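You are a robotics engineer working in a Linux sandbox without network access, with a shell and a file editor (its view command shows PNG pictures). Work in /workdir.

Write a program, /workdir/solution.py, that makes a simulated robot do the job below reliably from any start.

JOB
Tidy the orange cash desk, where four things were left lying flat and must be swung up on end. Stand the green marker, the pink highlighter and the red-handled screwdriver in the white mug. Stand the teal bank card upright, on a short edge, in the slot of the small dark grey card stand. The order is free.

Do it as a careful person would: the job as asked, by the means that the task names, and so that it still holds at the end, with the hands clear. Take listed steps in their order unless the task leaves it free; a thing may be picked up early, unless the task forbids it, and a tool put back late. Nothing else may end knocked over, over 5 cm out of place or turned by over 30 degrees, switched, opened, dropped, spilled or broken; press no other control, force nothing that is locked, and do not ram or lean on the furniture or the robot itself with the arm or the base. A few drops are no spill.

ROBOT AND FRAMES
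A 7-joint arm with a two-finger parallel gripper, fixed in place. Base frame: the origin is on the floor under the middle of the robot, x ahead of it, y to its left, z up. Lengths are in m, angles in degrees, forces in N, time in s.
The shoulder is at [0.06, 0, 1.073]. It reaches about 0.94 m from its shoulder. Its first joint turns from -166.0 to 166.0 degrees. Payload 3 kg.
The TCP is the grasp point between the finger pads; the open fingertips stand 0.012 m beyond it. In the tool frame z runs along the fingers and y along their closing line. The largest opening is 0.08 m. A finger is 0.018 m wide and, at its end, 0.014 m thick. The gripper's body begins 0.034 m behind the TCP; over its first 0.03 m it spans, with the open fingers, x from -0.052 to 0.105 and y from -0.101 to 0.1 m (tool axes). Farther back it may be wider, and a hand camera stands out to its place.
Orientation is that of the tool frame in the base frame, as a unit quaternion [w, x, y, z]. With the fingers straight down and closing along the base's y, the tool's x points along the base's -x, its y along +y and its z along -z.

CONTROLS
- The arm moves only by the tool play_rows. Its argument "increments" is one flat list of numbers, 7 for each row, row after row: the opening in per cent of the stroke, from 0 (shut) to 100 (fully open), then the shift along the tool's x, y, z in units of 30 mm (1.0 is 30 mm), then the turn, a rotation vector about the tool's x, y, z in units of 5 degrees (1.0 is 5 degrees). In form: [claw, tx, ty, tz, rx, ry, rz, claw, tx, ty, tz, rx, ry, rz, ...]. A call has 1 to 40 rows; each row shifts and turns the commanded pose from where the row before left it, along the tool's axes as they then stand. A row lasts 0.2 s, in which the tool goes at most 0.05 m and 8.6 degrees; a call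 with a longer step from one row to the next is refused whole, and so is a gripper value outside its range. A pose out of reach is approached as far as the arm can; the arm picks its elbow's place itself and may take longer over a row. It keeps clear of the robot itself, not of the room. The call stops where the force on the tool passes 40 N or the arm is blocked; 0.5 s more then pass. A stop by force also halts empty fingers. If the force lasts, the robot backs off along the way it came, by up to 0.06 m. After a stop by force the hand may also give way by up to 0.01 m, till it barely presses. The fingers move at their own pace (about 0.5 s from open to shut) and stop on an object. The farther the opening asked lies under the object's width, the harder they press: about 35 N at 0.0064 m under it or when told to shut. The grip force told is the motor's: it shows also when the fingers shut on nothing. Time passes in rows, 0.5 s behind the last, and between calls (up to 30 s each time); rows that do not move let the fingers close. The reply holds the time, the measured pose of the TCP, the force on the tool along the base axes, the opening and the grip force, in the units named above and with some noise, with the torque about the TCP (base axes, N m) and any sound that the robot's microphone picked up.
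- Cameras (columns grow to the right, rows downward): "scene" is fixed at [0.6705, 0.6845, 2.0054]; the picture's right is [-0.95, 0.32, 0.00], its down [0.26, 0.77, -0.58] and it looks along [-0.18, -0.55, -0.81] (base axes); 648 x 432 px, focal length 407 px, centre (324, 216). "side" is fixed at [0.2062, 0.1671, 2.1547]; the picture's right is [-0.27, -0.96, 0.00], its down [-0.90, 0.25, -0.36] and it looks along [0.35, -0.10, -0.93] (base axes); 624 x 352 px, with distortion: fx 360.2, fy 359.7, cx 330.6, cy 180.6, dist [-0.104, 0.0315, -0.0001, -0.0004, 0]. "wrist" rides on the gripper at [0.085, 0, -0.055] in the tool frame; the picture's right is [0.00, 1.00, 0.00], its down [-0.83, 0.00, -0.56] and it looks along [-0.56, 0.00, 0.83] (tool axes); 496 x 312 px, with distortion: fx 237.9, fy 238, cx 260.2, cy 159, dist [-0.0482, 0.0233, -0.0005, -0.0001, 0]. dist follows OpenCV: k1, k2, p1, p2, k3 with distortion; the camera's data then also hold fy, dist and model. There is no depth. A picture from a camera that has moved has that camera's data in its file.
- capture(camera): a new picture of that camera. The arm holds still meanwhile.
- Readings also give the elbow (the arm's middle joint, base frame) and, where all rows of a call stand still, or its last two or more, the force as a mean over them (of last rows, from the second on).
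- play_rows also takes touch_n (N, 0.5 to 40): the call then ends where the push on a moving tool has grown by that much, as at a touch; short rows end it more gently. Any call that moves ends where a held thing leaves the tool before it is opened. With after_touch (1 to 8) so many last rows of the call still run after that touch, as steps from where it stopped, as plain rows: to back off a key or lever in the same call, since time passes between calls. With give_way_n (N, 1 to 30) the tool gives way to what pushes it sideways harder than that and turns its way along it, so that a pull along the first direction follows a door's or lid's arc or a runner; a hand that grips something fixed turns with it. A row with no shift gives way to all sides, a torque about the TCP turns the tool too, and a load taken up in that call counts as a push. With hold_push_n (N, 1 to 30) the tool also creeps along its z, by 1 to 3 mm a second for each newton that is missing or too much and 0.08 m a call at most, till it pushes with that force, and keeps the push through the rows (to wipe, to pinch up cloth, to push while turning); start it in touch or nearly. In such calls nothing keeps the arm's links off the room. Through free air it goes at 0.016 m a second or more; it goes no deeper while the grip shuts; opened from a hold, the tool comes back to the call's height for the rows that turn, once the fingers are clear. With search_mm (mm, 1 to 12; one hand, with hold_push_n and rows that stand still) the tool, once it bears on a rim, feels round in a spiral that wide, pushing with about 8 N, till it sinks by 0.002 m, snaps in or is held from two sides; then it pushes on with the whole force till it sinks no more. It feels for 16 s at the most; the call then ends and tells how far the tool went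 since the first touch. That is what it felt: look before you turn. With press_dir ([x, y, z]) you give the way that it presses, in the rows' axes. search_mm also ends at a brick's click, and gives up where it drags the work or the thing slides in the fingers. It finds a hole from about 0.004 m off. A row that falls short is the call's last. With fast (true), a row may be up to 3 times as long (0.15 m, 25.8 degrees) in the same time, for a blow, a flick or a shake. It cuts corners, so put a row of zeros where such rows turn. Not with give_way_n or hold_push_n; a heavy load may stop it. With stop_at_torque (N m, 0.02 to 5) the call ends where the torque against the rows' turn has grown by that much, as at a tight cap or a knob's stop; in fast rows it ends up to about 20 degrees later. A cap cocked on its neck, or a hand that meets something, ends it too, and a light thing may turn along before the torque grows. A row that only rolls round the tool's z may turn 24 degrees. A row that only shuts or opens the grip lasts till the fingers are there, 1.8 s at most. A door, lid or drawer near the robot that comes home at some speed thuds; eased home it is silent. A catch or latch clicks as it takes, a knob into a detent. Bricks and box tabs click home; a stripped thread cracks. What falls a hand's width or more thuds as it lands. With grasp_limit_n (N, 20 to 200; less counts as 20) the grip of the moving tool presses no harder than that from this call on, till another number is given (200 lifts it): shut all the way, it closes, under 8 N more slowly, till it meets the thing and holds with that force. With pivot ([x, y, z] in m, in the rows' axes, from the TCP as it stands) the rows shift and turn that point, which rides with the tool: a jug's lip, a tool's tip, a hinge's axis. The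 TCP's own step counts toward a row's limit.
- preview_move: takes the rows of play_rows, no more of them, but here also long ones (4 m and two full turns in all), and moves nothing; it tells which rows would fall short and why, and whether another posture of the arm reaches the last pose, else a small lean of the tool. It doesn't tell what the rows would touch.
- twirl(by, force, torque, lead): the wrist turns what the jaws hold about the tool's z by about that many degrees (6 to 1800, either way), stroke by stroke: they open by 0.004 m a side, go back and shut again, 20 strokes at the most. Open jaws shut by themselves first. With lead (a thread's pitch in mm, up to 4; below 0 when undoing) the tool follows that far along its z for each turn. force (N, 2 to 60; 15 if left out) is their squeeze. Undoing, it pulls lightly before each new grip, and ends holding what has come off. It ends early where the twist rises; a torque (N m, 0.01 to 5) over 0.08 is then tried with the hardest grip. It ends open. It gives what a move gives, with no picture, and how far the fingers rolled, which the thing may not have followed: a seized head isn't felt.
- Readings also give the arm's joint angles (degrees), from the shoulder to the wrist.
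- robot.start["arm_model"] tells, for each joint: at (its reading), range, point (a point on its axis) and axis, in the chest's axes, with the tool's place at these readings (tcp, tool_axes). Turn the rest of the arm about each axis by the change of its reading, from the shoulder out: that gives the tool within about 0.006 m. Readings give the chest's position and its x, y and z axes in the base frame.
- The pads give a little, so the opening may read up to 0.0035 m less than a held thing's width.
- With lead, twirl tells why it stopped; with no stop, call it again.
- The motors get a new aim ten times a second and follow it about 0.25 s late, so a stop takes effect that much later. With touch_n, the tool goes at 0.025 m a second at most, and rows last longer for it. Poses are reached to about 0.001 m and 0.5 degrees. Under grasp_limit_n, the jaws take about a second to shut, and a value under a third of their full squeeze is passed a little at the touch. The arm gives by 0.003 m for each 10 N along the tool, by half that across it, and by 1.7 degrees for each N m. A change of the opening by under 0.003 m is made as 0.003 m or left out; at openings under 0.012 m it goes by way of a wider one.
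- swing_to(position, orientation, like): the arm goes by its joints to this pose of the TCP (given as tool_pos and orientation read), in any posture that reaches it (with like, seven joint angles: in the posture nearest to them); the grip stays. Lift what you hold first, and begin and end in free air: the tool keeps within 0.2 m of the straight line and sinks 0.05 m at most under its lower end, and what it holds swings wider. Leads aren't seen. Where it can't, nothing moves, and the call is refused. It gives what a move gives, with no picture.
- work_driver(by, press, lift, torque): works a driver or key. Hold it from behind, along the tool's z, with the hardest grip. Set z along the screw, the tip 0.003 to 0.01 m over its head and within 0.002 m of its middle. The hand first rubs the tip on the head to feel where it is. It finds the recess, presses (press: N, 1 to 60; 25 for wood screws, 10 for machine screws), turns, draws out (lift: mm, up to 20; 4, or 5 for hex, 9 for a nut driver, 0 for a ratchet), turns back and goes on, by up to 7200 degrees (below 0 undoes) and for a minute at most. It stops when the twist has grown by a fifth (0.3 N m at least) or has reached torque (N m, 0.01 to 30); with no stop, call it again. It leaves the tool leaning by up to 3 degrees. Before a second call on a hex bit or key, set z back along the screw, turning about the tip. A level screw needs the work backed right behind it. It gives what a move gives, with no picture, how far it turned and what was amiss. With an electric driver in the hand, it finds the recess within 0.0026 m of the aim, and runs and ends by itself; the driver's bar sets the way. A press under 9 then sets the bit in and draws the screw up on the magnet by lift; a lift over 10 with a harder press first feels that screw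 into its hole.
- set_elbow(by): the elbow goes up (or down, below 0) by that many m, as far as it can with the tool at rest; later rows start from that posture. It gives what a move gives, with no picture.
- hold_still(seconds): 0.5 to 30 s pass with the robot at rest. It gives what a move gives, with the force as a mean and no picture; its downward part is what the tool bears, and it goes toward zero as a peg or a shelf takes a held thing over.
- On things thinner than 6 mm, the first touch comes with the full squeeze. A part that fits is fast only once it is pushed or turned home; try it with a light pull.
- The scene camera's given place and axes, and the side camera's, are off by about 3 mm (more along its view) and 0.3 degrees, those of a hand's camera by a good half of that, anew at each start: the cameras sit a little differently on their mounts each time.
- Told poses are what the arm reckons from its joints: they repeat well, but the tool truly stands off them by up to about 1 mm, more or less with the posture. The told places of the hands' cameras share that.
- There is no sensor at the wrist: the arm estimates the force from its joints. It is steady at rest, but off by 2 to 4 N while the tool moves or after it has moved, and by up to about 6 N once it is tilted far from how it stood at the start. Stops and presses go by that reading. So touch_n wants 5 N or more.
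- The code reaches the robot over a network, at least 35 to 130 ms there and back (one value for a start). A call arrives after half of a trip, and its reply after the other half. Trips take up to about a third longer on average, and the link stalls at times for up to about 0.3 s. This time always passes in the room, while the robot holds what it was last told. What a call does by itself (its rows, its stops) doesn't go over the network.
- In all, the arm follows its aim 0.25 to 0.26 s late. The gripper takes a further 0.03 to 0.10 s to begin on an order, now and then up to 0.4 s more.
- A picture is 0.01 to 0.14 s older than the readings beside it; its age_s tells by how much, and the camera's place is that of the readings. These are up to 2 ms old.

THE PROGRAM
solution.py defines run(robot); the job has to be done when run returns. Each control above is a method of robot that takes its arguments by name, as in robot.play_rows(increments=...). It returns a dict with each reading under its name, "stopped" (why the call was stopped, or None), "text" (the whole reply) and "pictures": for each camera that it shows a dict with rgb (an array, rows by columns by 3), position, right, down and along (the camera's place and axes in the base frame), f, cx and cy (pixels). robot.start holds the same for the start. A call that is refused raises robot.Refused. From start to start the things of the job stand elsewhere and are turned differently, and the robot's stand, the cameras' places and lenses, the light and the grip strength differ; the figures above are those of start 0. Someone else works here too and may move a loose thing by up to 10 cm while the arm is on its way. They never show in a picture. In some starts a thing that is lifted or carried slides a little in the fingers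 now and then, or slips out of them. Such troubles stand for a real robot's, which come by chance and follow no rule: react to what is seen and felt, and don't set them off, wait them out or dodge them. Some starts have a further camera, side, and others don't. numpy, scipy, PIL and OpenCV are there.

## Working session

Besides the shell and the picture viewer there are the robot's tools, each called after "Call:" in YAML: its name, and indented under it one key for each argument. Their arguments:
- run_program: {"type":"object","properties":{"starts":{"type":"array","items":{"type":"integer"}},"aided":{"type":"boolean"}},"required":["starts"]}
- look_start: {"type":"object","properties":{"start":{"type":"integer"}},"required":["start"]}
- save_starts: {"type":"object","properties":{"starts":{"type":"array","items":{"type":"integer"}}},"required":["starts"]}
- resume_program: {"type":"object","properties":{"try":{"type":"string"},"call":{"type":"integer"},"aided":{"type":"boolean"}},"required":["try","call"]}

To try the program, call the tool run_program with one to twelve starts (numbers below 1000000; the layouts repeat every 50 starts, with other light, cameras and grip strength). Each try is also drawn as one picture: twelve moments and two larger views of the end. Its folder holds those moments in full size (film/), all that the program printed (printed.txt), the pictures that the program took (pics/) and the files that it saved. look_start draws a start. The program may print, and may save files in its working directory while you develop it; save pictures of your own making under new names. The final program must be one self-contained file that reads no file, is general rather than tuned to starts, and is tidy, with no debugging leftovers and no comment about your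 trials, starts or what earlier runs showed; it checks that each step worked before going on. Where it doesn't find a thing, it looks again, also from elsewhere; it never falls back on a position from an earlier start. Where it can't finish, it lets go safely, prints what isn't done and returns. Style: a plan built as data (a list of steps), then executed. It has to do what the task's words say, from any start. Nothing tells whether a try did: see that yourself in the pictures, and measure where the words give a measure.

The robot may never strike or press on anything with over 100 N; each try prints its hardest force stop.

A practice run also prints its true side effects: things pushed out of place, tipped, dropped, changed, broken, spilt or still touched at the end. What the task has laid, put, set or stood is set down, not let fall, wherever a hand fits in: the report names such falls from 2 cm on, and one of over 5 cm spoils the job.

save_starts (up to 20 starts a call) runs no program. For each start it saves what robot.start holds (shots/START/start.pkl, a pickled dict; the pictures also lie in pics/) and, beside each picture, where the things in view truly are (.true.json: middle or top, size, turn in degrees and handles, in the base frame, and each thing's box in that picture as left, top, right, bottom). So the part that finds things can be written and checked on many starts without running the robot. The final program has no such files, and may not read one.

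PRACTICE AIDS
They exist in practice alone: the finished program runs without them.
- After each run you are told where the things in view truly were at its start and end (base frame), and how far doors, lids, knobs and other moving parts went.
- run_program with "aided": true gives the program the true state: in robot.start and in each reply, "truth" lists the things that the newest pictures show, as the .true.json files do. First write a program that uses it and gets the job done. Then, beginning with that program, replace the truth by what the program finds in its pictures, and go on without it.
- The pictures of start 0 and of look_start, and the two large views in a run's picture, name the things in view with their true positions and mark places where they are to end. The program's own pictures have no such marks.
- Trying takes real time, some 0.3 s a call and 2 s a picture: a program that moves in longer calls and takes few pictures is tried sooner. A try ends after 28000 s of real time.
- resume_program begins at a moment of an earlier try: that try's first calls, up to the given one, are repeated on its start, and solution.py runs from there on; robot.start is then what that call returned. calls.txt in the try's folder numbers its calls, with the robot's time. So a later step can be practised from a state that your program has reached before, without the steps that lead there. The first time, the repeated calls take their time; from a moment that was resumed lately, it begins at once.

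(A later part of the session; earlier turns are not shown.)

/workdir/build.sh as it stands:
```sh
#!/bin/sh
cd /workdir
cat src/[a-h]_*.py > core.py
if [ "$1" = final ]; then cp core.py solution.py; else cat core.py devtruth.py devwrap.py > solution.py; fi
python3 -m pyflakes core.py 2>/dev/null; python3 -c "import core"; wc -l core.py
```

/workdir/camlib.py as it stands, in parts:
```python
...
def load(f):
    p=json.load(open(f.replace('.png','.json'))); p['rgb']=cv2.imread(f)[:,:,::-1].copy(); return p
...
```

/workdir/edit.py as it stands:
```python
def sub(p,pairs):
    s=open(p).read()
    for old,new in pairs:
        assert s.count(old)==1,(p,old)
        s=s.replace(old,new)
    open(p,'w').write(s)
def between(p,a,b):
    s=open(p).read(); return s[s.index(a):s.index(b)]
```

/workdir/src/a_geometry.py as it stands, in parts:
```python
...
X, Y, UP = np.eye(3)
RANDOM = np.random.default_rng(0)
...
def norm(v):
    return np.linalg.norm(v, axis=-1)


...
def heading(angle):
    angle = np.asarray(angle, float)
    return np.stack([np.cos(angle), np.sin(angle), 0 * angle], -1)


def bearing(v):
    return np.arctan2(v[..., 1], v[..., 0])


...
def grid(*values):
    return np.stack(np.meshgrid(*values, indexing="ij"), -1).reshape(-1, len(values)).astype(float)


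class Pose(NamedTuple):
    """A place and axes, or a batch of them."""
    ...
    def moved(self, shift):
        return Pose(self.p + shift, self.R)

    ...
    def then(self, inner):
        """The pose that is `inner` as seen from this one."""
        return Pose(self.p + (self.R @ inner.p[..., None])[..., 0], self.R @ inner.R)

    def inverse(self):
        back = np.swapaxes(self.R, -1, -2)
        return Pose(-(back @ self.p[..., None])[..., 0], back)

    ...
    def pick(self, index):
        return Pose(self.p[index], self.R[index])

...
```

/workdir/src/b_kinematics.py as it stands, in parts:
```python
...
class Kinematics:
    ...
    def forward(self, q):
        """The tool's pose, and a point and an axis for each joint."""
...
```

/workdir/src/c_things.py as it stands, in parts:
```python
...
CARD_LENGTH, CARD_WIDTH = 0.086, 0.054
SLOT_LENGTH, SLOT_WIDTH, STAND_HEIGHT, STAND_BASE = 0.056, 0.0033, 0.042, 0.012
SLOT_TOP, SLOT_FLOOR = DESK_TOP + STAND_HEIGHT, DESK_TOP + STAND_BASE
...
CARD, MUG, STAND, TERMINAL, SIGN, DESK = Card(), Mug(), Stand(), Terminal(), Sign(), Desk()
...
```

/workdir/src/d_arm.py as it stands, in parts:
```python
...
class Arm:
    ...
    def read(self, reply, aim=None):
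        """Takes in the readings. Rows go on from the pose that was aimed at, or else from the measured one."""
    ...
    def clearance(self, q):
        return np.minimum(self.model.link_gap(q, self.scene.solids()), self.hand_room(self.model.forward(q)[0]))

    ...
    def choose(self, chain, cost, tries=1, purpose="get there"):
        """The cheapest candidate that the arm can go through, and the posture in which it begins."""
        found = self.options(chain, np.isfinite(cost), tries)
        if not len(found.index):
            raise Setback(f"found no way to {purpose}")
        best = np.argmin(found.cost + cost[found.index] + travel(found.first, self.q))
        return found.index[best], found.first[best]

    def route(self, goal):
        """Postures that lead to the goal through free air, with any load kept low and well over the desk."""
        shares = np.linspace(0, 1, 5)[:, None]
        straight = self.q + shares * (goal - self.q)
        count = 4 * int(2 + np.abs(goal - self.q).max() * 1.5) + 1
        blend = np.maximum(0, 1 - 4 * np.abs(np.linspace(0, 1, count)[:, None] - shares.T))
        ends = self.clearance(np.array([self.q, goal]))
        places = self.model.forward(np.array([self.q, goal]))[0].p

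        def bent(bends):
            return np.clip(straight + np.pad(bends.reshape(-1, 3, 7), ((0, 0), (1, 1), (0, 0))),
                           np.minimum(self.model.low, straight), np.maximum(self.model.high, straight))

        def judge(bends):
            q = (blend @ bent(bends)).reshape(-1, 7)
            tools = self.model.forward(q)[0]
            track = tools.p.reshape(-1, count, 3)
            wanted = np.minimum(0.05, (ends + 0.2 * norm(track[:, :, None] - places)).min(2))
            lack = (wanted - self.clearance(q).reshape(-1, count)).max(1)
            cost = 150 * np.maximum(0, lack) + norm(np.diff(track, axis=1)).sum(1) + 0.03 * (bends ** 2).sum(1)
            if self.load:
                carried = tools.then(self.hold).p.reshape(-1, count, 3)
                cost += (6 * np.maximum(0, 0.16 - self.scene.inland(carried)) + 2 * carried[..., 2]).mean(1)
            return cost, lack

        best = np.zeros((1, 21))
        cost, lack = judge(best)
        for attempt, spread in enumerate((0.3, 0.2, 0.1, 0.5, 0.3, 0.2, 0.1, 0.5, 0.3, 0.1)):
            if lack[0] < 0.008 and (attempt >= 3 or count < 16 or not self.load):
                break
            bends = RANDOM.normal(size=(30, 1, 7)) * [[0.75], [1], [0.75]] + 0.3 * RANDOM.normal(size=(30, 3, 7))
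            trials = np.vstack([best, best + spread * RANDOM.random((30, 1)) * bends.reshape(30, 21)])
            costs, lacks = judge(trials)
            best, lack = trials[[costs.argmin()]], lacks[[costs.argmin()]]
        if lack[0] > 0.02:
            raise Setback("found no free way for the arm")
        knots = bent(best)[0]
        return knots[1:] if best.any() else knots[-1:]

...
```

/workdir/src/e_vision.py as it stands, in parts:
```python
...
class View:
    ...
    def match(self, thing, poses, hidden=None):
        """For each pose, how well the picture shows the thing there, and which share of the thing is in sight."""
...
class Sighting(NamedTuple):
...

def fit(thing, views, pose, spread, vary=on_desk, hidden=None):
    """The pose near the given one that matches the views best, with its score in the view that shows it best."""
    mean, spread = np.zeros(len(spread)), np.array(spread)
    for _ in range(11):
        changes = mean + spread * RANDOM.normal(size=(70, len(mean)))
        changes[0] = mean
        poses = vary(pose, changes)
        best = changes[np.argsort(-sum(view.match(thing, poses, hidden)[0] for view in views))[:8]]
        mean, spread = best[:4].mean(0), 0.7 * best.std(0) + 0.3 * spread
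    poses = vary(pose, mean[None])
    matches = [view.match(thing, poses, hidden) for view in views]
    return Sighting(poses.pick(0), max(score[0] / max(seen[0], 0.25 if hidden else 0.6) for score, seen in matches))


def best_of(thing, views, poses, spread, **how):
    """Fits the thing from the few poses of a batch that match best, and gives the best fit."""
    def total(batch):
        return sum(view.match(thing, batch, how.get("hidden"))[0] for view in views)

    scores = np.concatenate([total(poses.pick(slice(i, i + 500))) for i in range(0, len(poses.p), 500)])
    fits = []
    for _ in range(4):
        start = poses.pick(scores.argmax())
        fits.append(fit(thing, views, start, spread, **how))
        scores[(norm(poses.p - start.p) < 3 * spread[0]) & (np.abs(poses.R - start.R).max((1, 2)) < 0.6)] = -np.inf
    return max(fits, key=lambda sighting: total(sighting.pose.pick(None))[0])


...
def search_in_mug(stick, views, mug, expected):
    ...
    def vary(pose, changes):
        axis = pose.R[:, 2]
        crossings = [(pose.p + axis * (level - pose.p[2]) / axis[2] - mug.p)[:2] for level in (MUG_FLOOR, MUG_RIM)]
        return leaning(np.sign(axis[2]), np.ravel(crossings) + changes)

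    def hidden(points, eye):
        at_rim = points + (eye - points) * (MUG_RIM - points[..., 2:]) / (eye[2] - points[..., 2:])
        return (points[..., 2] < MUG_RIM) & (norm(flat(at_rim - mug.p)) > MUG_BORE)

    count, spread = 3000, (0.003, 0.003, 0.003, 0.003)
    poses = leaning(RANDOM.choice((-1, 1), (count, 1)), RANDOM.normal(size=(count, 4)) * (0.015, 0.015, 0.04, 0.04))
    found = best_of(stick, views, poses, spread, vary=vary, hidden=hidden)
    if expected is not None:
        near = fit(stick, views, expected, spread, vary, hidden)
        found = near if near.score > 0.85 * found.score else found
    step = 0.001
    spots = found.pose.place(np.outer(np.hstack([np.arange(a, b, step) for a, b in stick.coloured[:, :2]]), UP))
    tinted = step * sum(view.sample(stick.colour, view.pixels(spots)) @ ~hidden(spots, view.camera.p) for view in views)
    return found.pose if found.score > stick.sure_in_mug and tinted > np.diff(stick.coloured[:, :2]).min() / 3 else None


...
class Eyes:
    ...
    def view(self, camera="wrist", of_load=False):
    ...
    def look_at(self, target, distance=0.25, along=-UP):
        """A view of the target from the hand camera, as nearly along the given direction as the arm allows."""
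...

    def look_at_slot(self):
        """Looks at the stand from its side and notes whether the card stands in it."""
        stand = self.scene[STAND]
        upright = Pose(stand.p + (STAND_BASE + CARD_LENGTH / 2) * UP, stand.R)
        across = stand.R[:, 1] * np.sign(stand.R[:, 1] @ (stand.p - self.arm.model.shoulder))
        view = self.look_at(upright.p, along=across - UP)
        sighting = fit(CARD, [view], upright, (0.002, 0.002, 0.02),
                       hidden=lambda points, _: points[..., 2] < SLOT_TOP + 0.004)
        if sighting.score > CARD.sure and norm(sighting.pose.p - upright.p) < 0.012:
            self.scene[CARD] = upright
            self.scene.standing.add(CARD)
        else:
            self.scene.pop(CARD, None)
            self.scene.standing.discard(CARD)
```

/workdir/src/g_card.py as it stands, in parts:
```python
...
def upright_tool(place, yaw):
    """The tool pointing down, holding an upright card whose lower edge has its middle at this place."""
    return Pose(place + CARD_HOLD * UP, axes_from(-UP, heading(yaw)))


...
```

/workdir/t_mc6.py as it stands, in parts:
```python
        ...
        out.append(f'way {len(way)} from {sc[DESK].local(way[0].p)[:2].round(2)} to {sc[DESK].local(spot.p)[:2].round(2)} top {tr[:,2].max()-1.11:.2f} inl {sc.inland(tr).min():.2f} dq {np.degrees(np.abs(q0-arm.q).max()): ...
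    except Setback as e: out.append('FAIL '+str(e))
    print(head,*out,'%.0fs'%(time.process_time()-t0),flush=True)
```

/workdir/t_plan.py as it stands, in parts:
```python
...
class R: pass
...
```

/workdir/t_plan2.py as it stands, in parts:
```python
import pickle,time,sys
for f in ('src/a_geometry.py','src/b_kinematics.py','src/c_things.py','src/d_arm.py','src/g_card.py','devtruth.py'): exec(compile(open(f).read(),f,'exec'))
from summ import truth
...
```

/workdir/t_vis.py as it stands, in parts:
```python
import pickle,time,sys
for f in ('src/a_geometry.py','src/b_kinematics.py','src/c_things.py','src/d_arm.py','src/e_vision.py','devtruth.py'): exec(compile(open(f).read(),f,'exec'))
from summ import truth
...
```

```bash
cd /workdir && python3 - <<'EOF'
from edit import *
sub('src/e_vision.py',[
('''def fit(thing, views, pose, spread,''','''def scores(thing, views, pose, hidden=None):
    """How well each view shows the thing in this pose, going by the part of it that is in sight."""
    matches = [view.match(thing, pose.pick(None), hidden) for view in views]
    return np.array([score[0] / max(seen[0], 0.25 if hidden else 0.6) for score, seen in matches])


def fit(thing, views, pose, spread,'''),
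('''    poses = vary(pose, mean[None])
    matches = [view.match(thing, poses, hidden) for view in views]
    return Sighting(poses.pick(0), max(score[0] / max(seen[0], 0.25 if hidden else 0.6) for score, seen in matches))
''','''    pose = vary(pose, mean[None]).pick(0)
    return Sighting(pose, scores(thing, views, pose, hidden).max())
'''),
('''    scores = np.concatenate([total(poses.pick(slice(i, i + 500))) for i in range(0, len(poses.p), 500)])''',
 '''    totals = np.concatenate([total(poses.pick(slice(i, i + 500))) for i in range(0, len(poses.p), 500)])'''),
('poses.pick(scores.argmax())','poses.pick(totals.argmax())'),
('        scores[(norm(poses.p - start.p)','        totals[(norm(poses.p - start.p)'),
('''    return found.pose if found.score > stick.sure_in_mug and tinted > np.diff(stick.coloured[:, :2]).min() / 3 else None
''','''    # In a single view, a stick that lies behind the mug can look like one that stands in it.
    shown = (scores(stick, views, found.pose, hidden) > stick.sure_in_mug).sum() >= (1 if expected else 2)
    return found.pose if shown and tinted > np.diff(stick.coloured[:, :2]).min() / 3 else None
'''),
("    if expected is not None:\n        near","    if expected:\n        near"),
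(between('src/e_vision.py','    def look_at_slot','            self.scene[CARD] = upright'),
'''    def look_at_slot(self):
        """Notes whether the card stands in the slot. That takes two views, as it may also lie behind the stand."""
        def hidden(points, _):
            return points[..., 2] < SLOT_TOP + 0.004

        stand = self.scene[STAND]
        upright = Pose(stand.p + (STAND_BASE + CARD_LENGTH / 2) * UP, stand.R)
        across = stand.R[:, 1] * np.sign(stand.R[:, 1] @ (stand.p - self.arm.model.shoulder))
        views = [self.look_at(upright.p, along=across + aside * stand.R[:, 0] - UP) for aside in (-0.6, 0.6)]
        pose = fit(CARD, views, upright, (0.002, 0.002, 0.02), hidden=hidden).pose
        if scores(CARD, views, pose, hidden).min() > CARD.sure and norm(pose.p - upright.p) < 0.012:
'''),
])
sub('src/d_arm.py',[
('''    def route(self, goal):''','''    def arches(self, straight):
        """Bends of a route's three inner knots that keep the tool over the line between its ends, at many heights."""
        tools = self.model.forward(straight)[0]
        lifts, knots = grid(np.arange(0, 0.15, 0.015), (1, 2, 3)).T
        knots = knots.astype(int)
        places = np.linspace(tools.p[0], tools.p[-1], 5)[knots] + np.outer(lifts, UP)
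        return (self.model.inverse(Pose(places, tools.R[knots]), straight[knots])[0] - straight[knots]).reshape(-1, 21)

    def route(self, goal):'''),
('''            wanted = np.minimum(0.05, (ends''','''            wanted = np.minimum(0.035 if self.load else 0.05, (ends'''),
(between('src/d_arm.py','        best = np.zeros((1, 21))','        if lack[0] > 0.02:'),
'''        trials = np.vstack([np.zeros((1, 21)), *(self.arches(straight) if self.load else ())])
        for attempt, spread in enumerate((0.3, 0.2, 0.1, 0.5, 0.3, 0.2, 0.1, 0.5, 0.3, 0.1, 0.1)):
            costs, lacks = judge(trials)
            best, lack = trials[[costs.argmin()]], lacks[costs.argmin()]
            if lack < 0.008 and (attempt >= 3 or not self.load):
                break
            bends = RANDOM.normal(size=(30, 1, 7)) * [[0.75], [1], [0.75]] + 0.3 * RANDOM.normal(size=(30, 3, 7))
            trials = np.vstack([best * [[1], [0.8], [0.6]], best + spread * RANDOM.random((30, 1)) * bends.reshape(30, 21)])
'''),
('if lack[0] > 0.02:','if lack > 0.02:'),
])
EOF
./build.sh; awk 'length>120' src/*.py
python3 - <<'EOF'
s=open('/workdir/t_mc6.py').read()
s=s.replace("    except Setback","""        arm.q=q; arm.tool=way[-1]; arm.hold=Pose(0.022*UP,np.eye(3)); yaw=bearing(arm.tool.R[:,0])
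        beside=upright_tool(sc[STAND].p+(STAND_HEIGHT+0.008)*UP+0.008*heading(yaw+np.pi/2),yaw)
        q1=arm.choose([p.pick(None) for p in (beside.moved(0.015*UP),beside.moved(-0.04*UP))],np.zeros(1),30)[1]; kn=np.array([arm.q,*arm.route(q1)])
        qs=np.vstack([np.linspace(a,b,6) for a,b in zip(kn,kn[1:])]); tr=arm.model.forward(qs)[0].then(arm.hold).p
        out.append(f'| last top {tr[:,2].max()-1.11:.2f} clr {arm.clearance(qs).min():.3f} dq {np.degrees(np.abs(q1-arm.q).max()):.0f}')
    except Setback""")
open('/workdir/t_mc6.py','w').write(s)
EOF
(timeout 560 python3 t_mc6.py 1 18 > /tmp/a1.txt 2>&1 &) ; timeout 560 python3 t_mc6.py 2 18 > /tmp/a2.txt 2>&1; sleep 10; cat /tmp/a1.txt /tmp/a2.txt
```

```text
1860 core.py
            trials = np.vstack([best * [[1], [0.8], [0.6]], best + spread * RANDOM.random((30, 1)) * bends.reshape(30, 21)])
18 [0.06 0.12] 1 drags to [0.01 0.08] way 16 from [ 0.25 -0.04] to [ 0.19 -0.36] top 0.10 inl 0.08 dq 98 | last top 0.12 clr 0.023 dq 13 5s
20 [ 0.23 -0.44] 2 drags to [ 0.22 -0.46] way 1 from [ 0.19 -0.37] to [ 0.19 -0.37] top 0.09 inl 0.09 dq 107 | last top 0.13 clr 0.023 dq 12 6s
14 [0.18 0.02] 1 drags to [0.01 0.06] way 16 from [ 0.23 -0.04] to [ 0.19 -0.35] top 0.09 inl 0.08 dq 103 | last top 0.12 clr 0.023 dq 15 6s
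2 [0.06 0.12] 1 drags to [0.01 0.33] way 11 from [ 0.29 -0.04] to [ 0.26 -0.36] top 0.10 inl 0.09 dq 104 | last top 0.13 clr 0.023 dq 24 5s
2 [ 0.22 -0.37] 1 drags to [ 0.26 -0.46] way 1 from [ 0.19 -0.36] to [ 0.19 -0.36] top 0.09 inl 0.09 dq 105 | last top 0.13 clr 0.023 dq 12 4s
27 [ 0.24 -0.11] 1 drags to [0.01 0.06] way 17 from [ 0.23 -0.04] to [ 0.18 -0.35] top 0.09 inl 0.08 dq 103 | last top 0.12 clr 0.023 dq 15 5s
18 [0.06 0.12] 1 drags to [0.01 0.08] way 17 from [ 0.25 -0.04] to [ 0.18 -0.34] top 0.11 inl 0.08 dq 98 | last top 0.12 clr 0.023 dq 10 5s
36 [ 0.21 -0.44] 1 drags to [ 0.22 -0.46] way 1 from [ 0.2  -0.36] to [ 0.2  -0.36] top 0.11 inl 0.09 dq 106 | last top 0.12 clr 0.023 dq 12 4s
5 [ 0.23 -0.4 ] 2 drags to [ 0.22 -0.46] way 1 from [ 0.19 -0.35] to [ 0.19 -0.35] top 0.09 inl 0.09 dq 101 | last top 0.12 clr 0.023 dq 10 7s
15 [0.06 0.12] 1 drags to [0.01 0.18] way 21 from [0.17 0.04] to [ 0.18 -0.35] top 0.09 inl 0.09 dq 123 | last top 0.12 clr 0.023 dq 9 6s
0 [ 0.05 -0.41] 1 drags to [ 0.06 -0.46] way 3 from [ 0.23 -0.42] to [ 0.23 -0.36] top 0.13 inl 0.05 dq 117 | last top 0.14 clr 0.023 dq 19 4s
29 [ 0.31 -0.17] 1 drags to [ 0.3  -0.46] way 2 from [ 0.23 -0.36] to [ 0.21 -0.36] top 0.09 inl 0.09 dq 102 | last top 0.13 clr 0.023 dq 16 5s
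27 [0.06 0.12] 1 drags to [0.01 0.11] way 17 from [ 0.23 -0.02] to [ 0.18 -0.37] top 0.09 inl 0.09 dq 113 | last top 0.13 clr 0.023 dq 12 6s
29 [ 0.23 -0.33] 1 drags to [ 0.26 -0.46] way 1 from [ 0.2  -0.37] to [ 0.2  -0.37] top 0.10 inl 0.09 dq 97 | last top 0.12 clr 0.023 dq 13 4s
3 [ 0.35 -0.25] 1 drags to [ 0.26 -0.46] way 1 from [ 0.19 -0.37] to [ 0.19 -0.37] top 0.10 inl 0.09 dq 105 | last top 0.14 clr 0.023 dq 12 5s
19 [0.06 0.12] 1 drags to [0.01 0.08] way 16 from [ 0.23 -0.02] to [ 0.21 -0.35] top 0.10 inl 0.08 dq 99 | last top 0.12 clr 0.023 dq 17 5s
29 [ 0.03 -0.37] 1 drags to [ 0.06 -0.46] way 2 from [ 0.19 -0.4 ] to [ 0.18 -0.37] top 0.15 inl 0.03 dq 128 | last top 0.14 clr 0.023 dq 11 4s
11 [0.18 0.02] 1 drags to [0.01 0.06] way 17 from [ 0.21 -0.02] to [ 0.19 -0.35] top 0.09 inl 0.08 dq 109 | last top 0.12 clr 0.023 dq 12 6s
33 [0.06 0.12] 1 drags to [0.01 0.08] way 7 from [ 0.33 -0.26] to [ 0.2  -0.38] top 0.11 inl 0.09 dq 86 | last top 0.13 clr 0.023 dq 16 5s
10 [ 0.04 -0.4 ] 2 drags to [ 0.06 -0.46] way 4 from [ 0.21 -0.42] to [ 0.18 -0.36] top 0.16 inl 0.05 dq 118 | last top 0.11 clr 0.023 dq 10 4s
10 [0.3  0.08] 1 drags to [0.01 0.08] way 16 from [ 0.23 -0.02] to [ 0.21 -0.35] top 0.09 inl 0.09 dq 110 | last top 0.12 clr 0.023 dq 15 5s
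6 [0.06 0.12] 1 drags to [0.01 0.06] way 7 from [ 0.33 -0.26] to [ 0.2  -0.36] top 0.13 inl 0.09 dq 93 | last top 0.13 clr 0.023 dq 15 5s
27 [ 0.22 -0.38] 1 drags to [ 0.22 -0.46] way 1 from [ 0.19 -0.36] to [ 0.19 -0.36] top 0.09 inl 0.09 dq 109 | last top 0.12 clr 0.023 dq 11 4s
35 [ 0.11 -0.05] 1 drags to [0.01 0.03] way 15 from [ 0.15 -0.02] to [ 0.22 -0.35] top 0.09 inl 0.08 dq 99 | last top 0.11 clr 0.023 dq 18 5s
12 [0.06 0.12] 1 drags to [0.01 0.08] way 16 from [ 0.23 -0.06] to [ 0.18 -0.37] top 0.12 inl 0.08 dq 99 | last top 0.12 clr 0.023 dq 12 5s
33 [ 0.03 -0.31] 2 drags to [ 0.06 -0.46] way 3 from [ 0.23 -0.42] to [ 0.22 -0.36] top 0.21 inl 0.05 dq 110 | last top 0.13 clr 0.023 dq 19 5s
21 [ 0.34 -0.11] 1 drags to [0.01 0.06] way 17 from [ 0.21 -0.02] to [ 0.19 -0.38] top 0.09 inl 0.08 dq 108 | last top 0.12 clr 0.023 dq 13 6s
19 [0.06 0.12] 1 drags to [0.01 0.08] way 17 from [ 0.23 -0.02] to [ 0.18 -0.37] top 0.10 inl 0.08 dq 99 | last top 0.13 clr 0.023 dq 12 5s
39 [ 0.2  -0.45] 2 drags to [ 0.26 -0.46] way 1 from [ 0.2  -0.37] to [ 0.2  -0.37] top 0.09 inl 0.09 dq 105 | last top 0.13 clr 0.023 dq 14 6s
22 [ 0.41 -0.18] 2 drags to [ 0.22 -0.46] way 1 from [ 0.22 -0.36] to [ 0.22 -0.36] top 0.08 inl 0.09 dq 109 | last top 0.13 clr 0.023 dq 18 8s
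29 [0.06 0.12] 1 drags to [0.01 0.11] way 18 from [ 0.21 -0.  ] to [ 0.19 -0.34] top 0.09 inl 0.09 dq 121 | last top 0.14 clr 0.023 dq 10 6s
15 [ 0.24 -0.44] 1 drags to [ 0.26 -0.46] way 1 from [ 0.19 -0.36] to [ 0.19 -0.36] top 0.09 inl 0.09 dq 97 | last top 0.13 clr 0.023 dq 11 4s
38 [0.31 0.05] 1 drags to [0.01 0.08] way 18 from [ 0.21 -0.  ] to [ 0.19 -0.36] top 0.09 inl 0.09 dq 111 | last top 0.12 clr 0.023 dq 14 6s
30 [0.06 0.12] 1 drags to [0.01 0.11] way 9 from [ 0.33 -0.26] to [ 0.18 -0.36] top 0.12 inl 0.09 dq 96 | last top 0.11 clr 0.023 dq 11 6s
38 [ 0.2  -0.38] 1 drags to [ 0.26 -0.46] way 1 from [ 0.18 -0.35] to [ 0.18 -0.35] top 0.09 inl 0.09 dq 105 | last top 0.12 clr 0.023 dq 11 4s
3 [ 0.28 -0.04] 1 drags to [0.01 0.06] way 16 from [ 0.23 -0.02] to [ 0.21 -0.35] top 0.09 inl 0.09 dq 114 | last top 0.12 clr 0.023 dq 16 6s
```

```bash
cd /workdir && python3 - <<'EOF'
from edit import *
sub('src/d_arm.py',[
("0.035 if self.load else 0.05","0.035 if self.load is CARD else 0.05"),
('''            trials = np.vstack([best * [[1], [0.8], [0.6]], best + spread * RANDOM.random((30, 1)) * bends.reshape(30, 21)])
''','''            bends = spread * RANDOM.random((30, 1)) * bends.reshape(30, 21)
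            trials = np.vstack([best, 0.8 * best, 0.6 * best, best + bends])
''')])
EOF
./build.sh; awk 'length>120' src/*.py; grep "other posture" runs/03*/out.txt runs/04*/out.txt | cut -c1-170; grep -c refused runs/03[3-9]*/out.txt runs/04*/out.txt | grep -v ":0"; python3 -c "
import pickle; s=pickle.load(open('shots/0/start.pkl','rb')); print(s['arm_model']['range'])"
```

```text
1861 core.py
            wanted = np.minimum(0.035 if self.load is CARD else 0.05, (ends + 0.2 * norm(track[:, :, None] - places)).min(2))
runs/032_start31/out.txt:    [other posture] [3.8, 1.9, 30.9, 70.5, 18.9, 78.8, -188.3] [  26.    2.    7.   71.   20.   79. -189.]
runs/032_start37/out.txt:    [other posture] [-126.4, -26.3, 75.3, 71.4, 68.7, 106.8, 89.7] [-10.  -0. -10.  74.  35.  89. 101.]
runs/039_start52/out.txt:    [other posture] [49.5, -55.7, -5.6, 133.5, -21.0, 78.1, -39.3] [ 80. -61. -17. 131. -39.  90. -23.]
runs/039_start59/out.txt:    [other posture] [-20.0, 27.8, 118.4, 82.6, -49.4, 75.6, -151.7] [  47.   -8.   21.   85.   -6.   62. -173.]
runs/039_start59/out.txt:    [other posture] [23.6, 16.7, 62.9, 61.9, -32.1, 81.2, -151.7] [  61.   10.   12.   63.  -14.   77. -159.]
runs/039_start59/out.txt:    [other posture] [33.7, 25.1, 77.9, 71.7, -55.7, 63.2, -129.2] [  78.   10.   13.   74.  -24.   52. -141.]
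runs/039_start61/out.txt:    [other posture] [-2.4, 13.0, -37.2, 58.2, 48.0, 102.3, 92.5] [-22.  11. -11.  59.  41. 100.  94.]
runs/040_start70/out.txt:    [other posture] [-103.5, -68.5, 50.9, 67.2, 112.7, 91.8, -204.6] [  16.   12.   23.   71.   -2.   48. -179.]
runs/040_start70/out.txt:    [other posture] [-25.0, -11.1, 33.2, 93.9, 2.0, 60.7, -163.8] [-108.  -70.   46.   88.   85.  102. -199.]
runs/040_start70/out.txt:    [other posture] [-92.7, -54.9, 42.8, 112.1, 40.8, 96.3, -181.1] [-113.  -71.   41.  110.   56.  112. -193.]
runs/040_start70/out.txt:    [other posture] [-90.2, -60.3, 30.1, 119.3, 45.5, 102.3, -62.6] [-113.  -72.   30.  117.   58.  119.  -74.]
runs/033_start37/out.txt:2
runs/037_start58/out.txt:3
runs/039_start54/out.txt:2
runs/039_start58/out.txt:1
runs/039_start59/out.txt:3
runs/039_start61/out.txt:1
runs/040_start58/out.txt:2
runs/040_start68/out.txt:2
[[-164.0, 164.0], [-99.0, 99.0], [-164.0, 164.0], [6.0, 174.0], [-164.0, 164.0], [-33.0, 179.0], [-209.0, 119.0]]
```

```bash
cd /workdir && python3 - <<'EOF'
from edit import *
sub('src/d_arm.py',[
("np.minimum(0.035 if self.load is CARD else 0.05, (ends","np.minimum(berth, (ends"),
("        ends = self.clearance(np.array([self.q, goal]))\n","        berth, ends = 0.035 if self.load is CARD else 0.05, self.clearance(np.array([self.q, goal]))\n")])
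EOF
./build.sh; awk 'length>120' src/*.py; rm -rf src_bak3; cp -r src src_bak3
```

```text
1861 core.py
```

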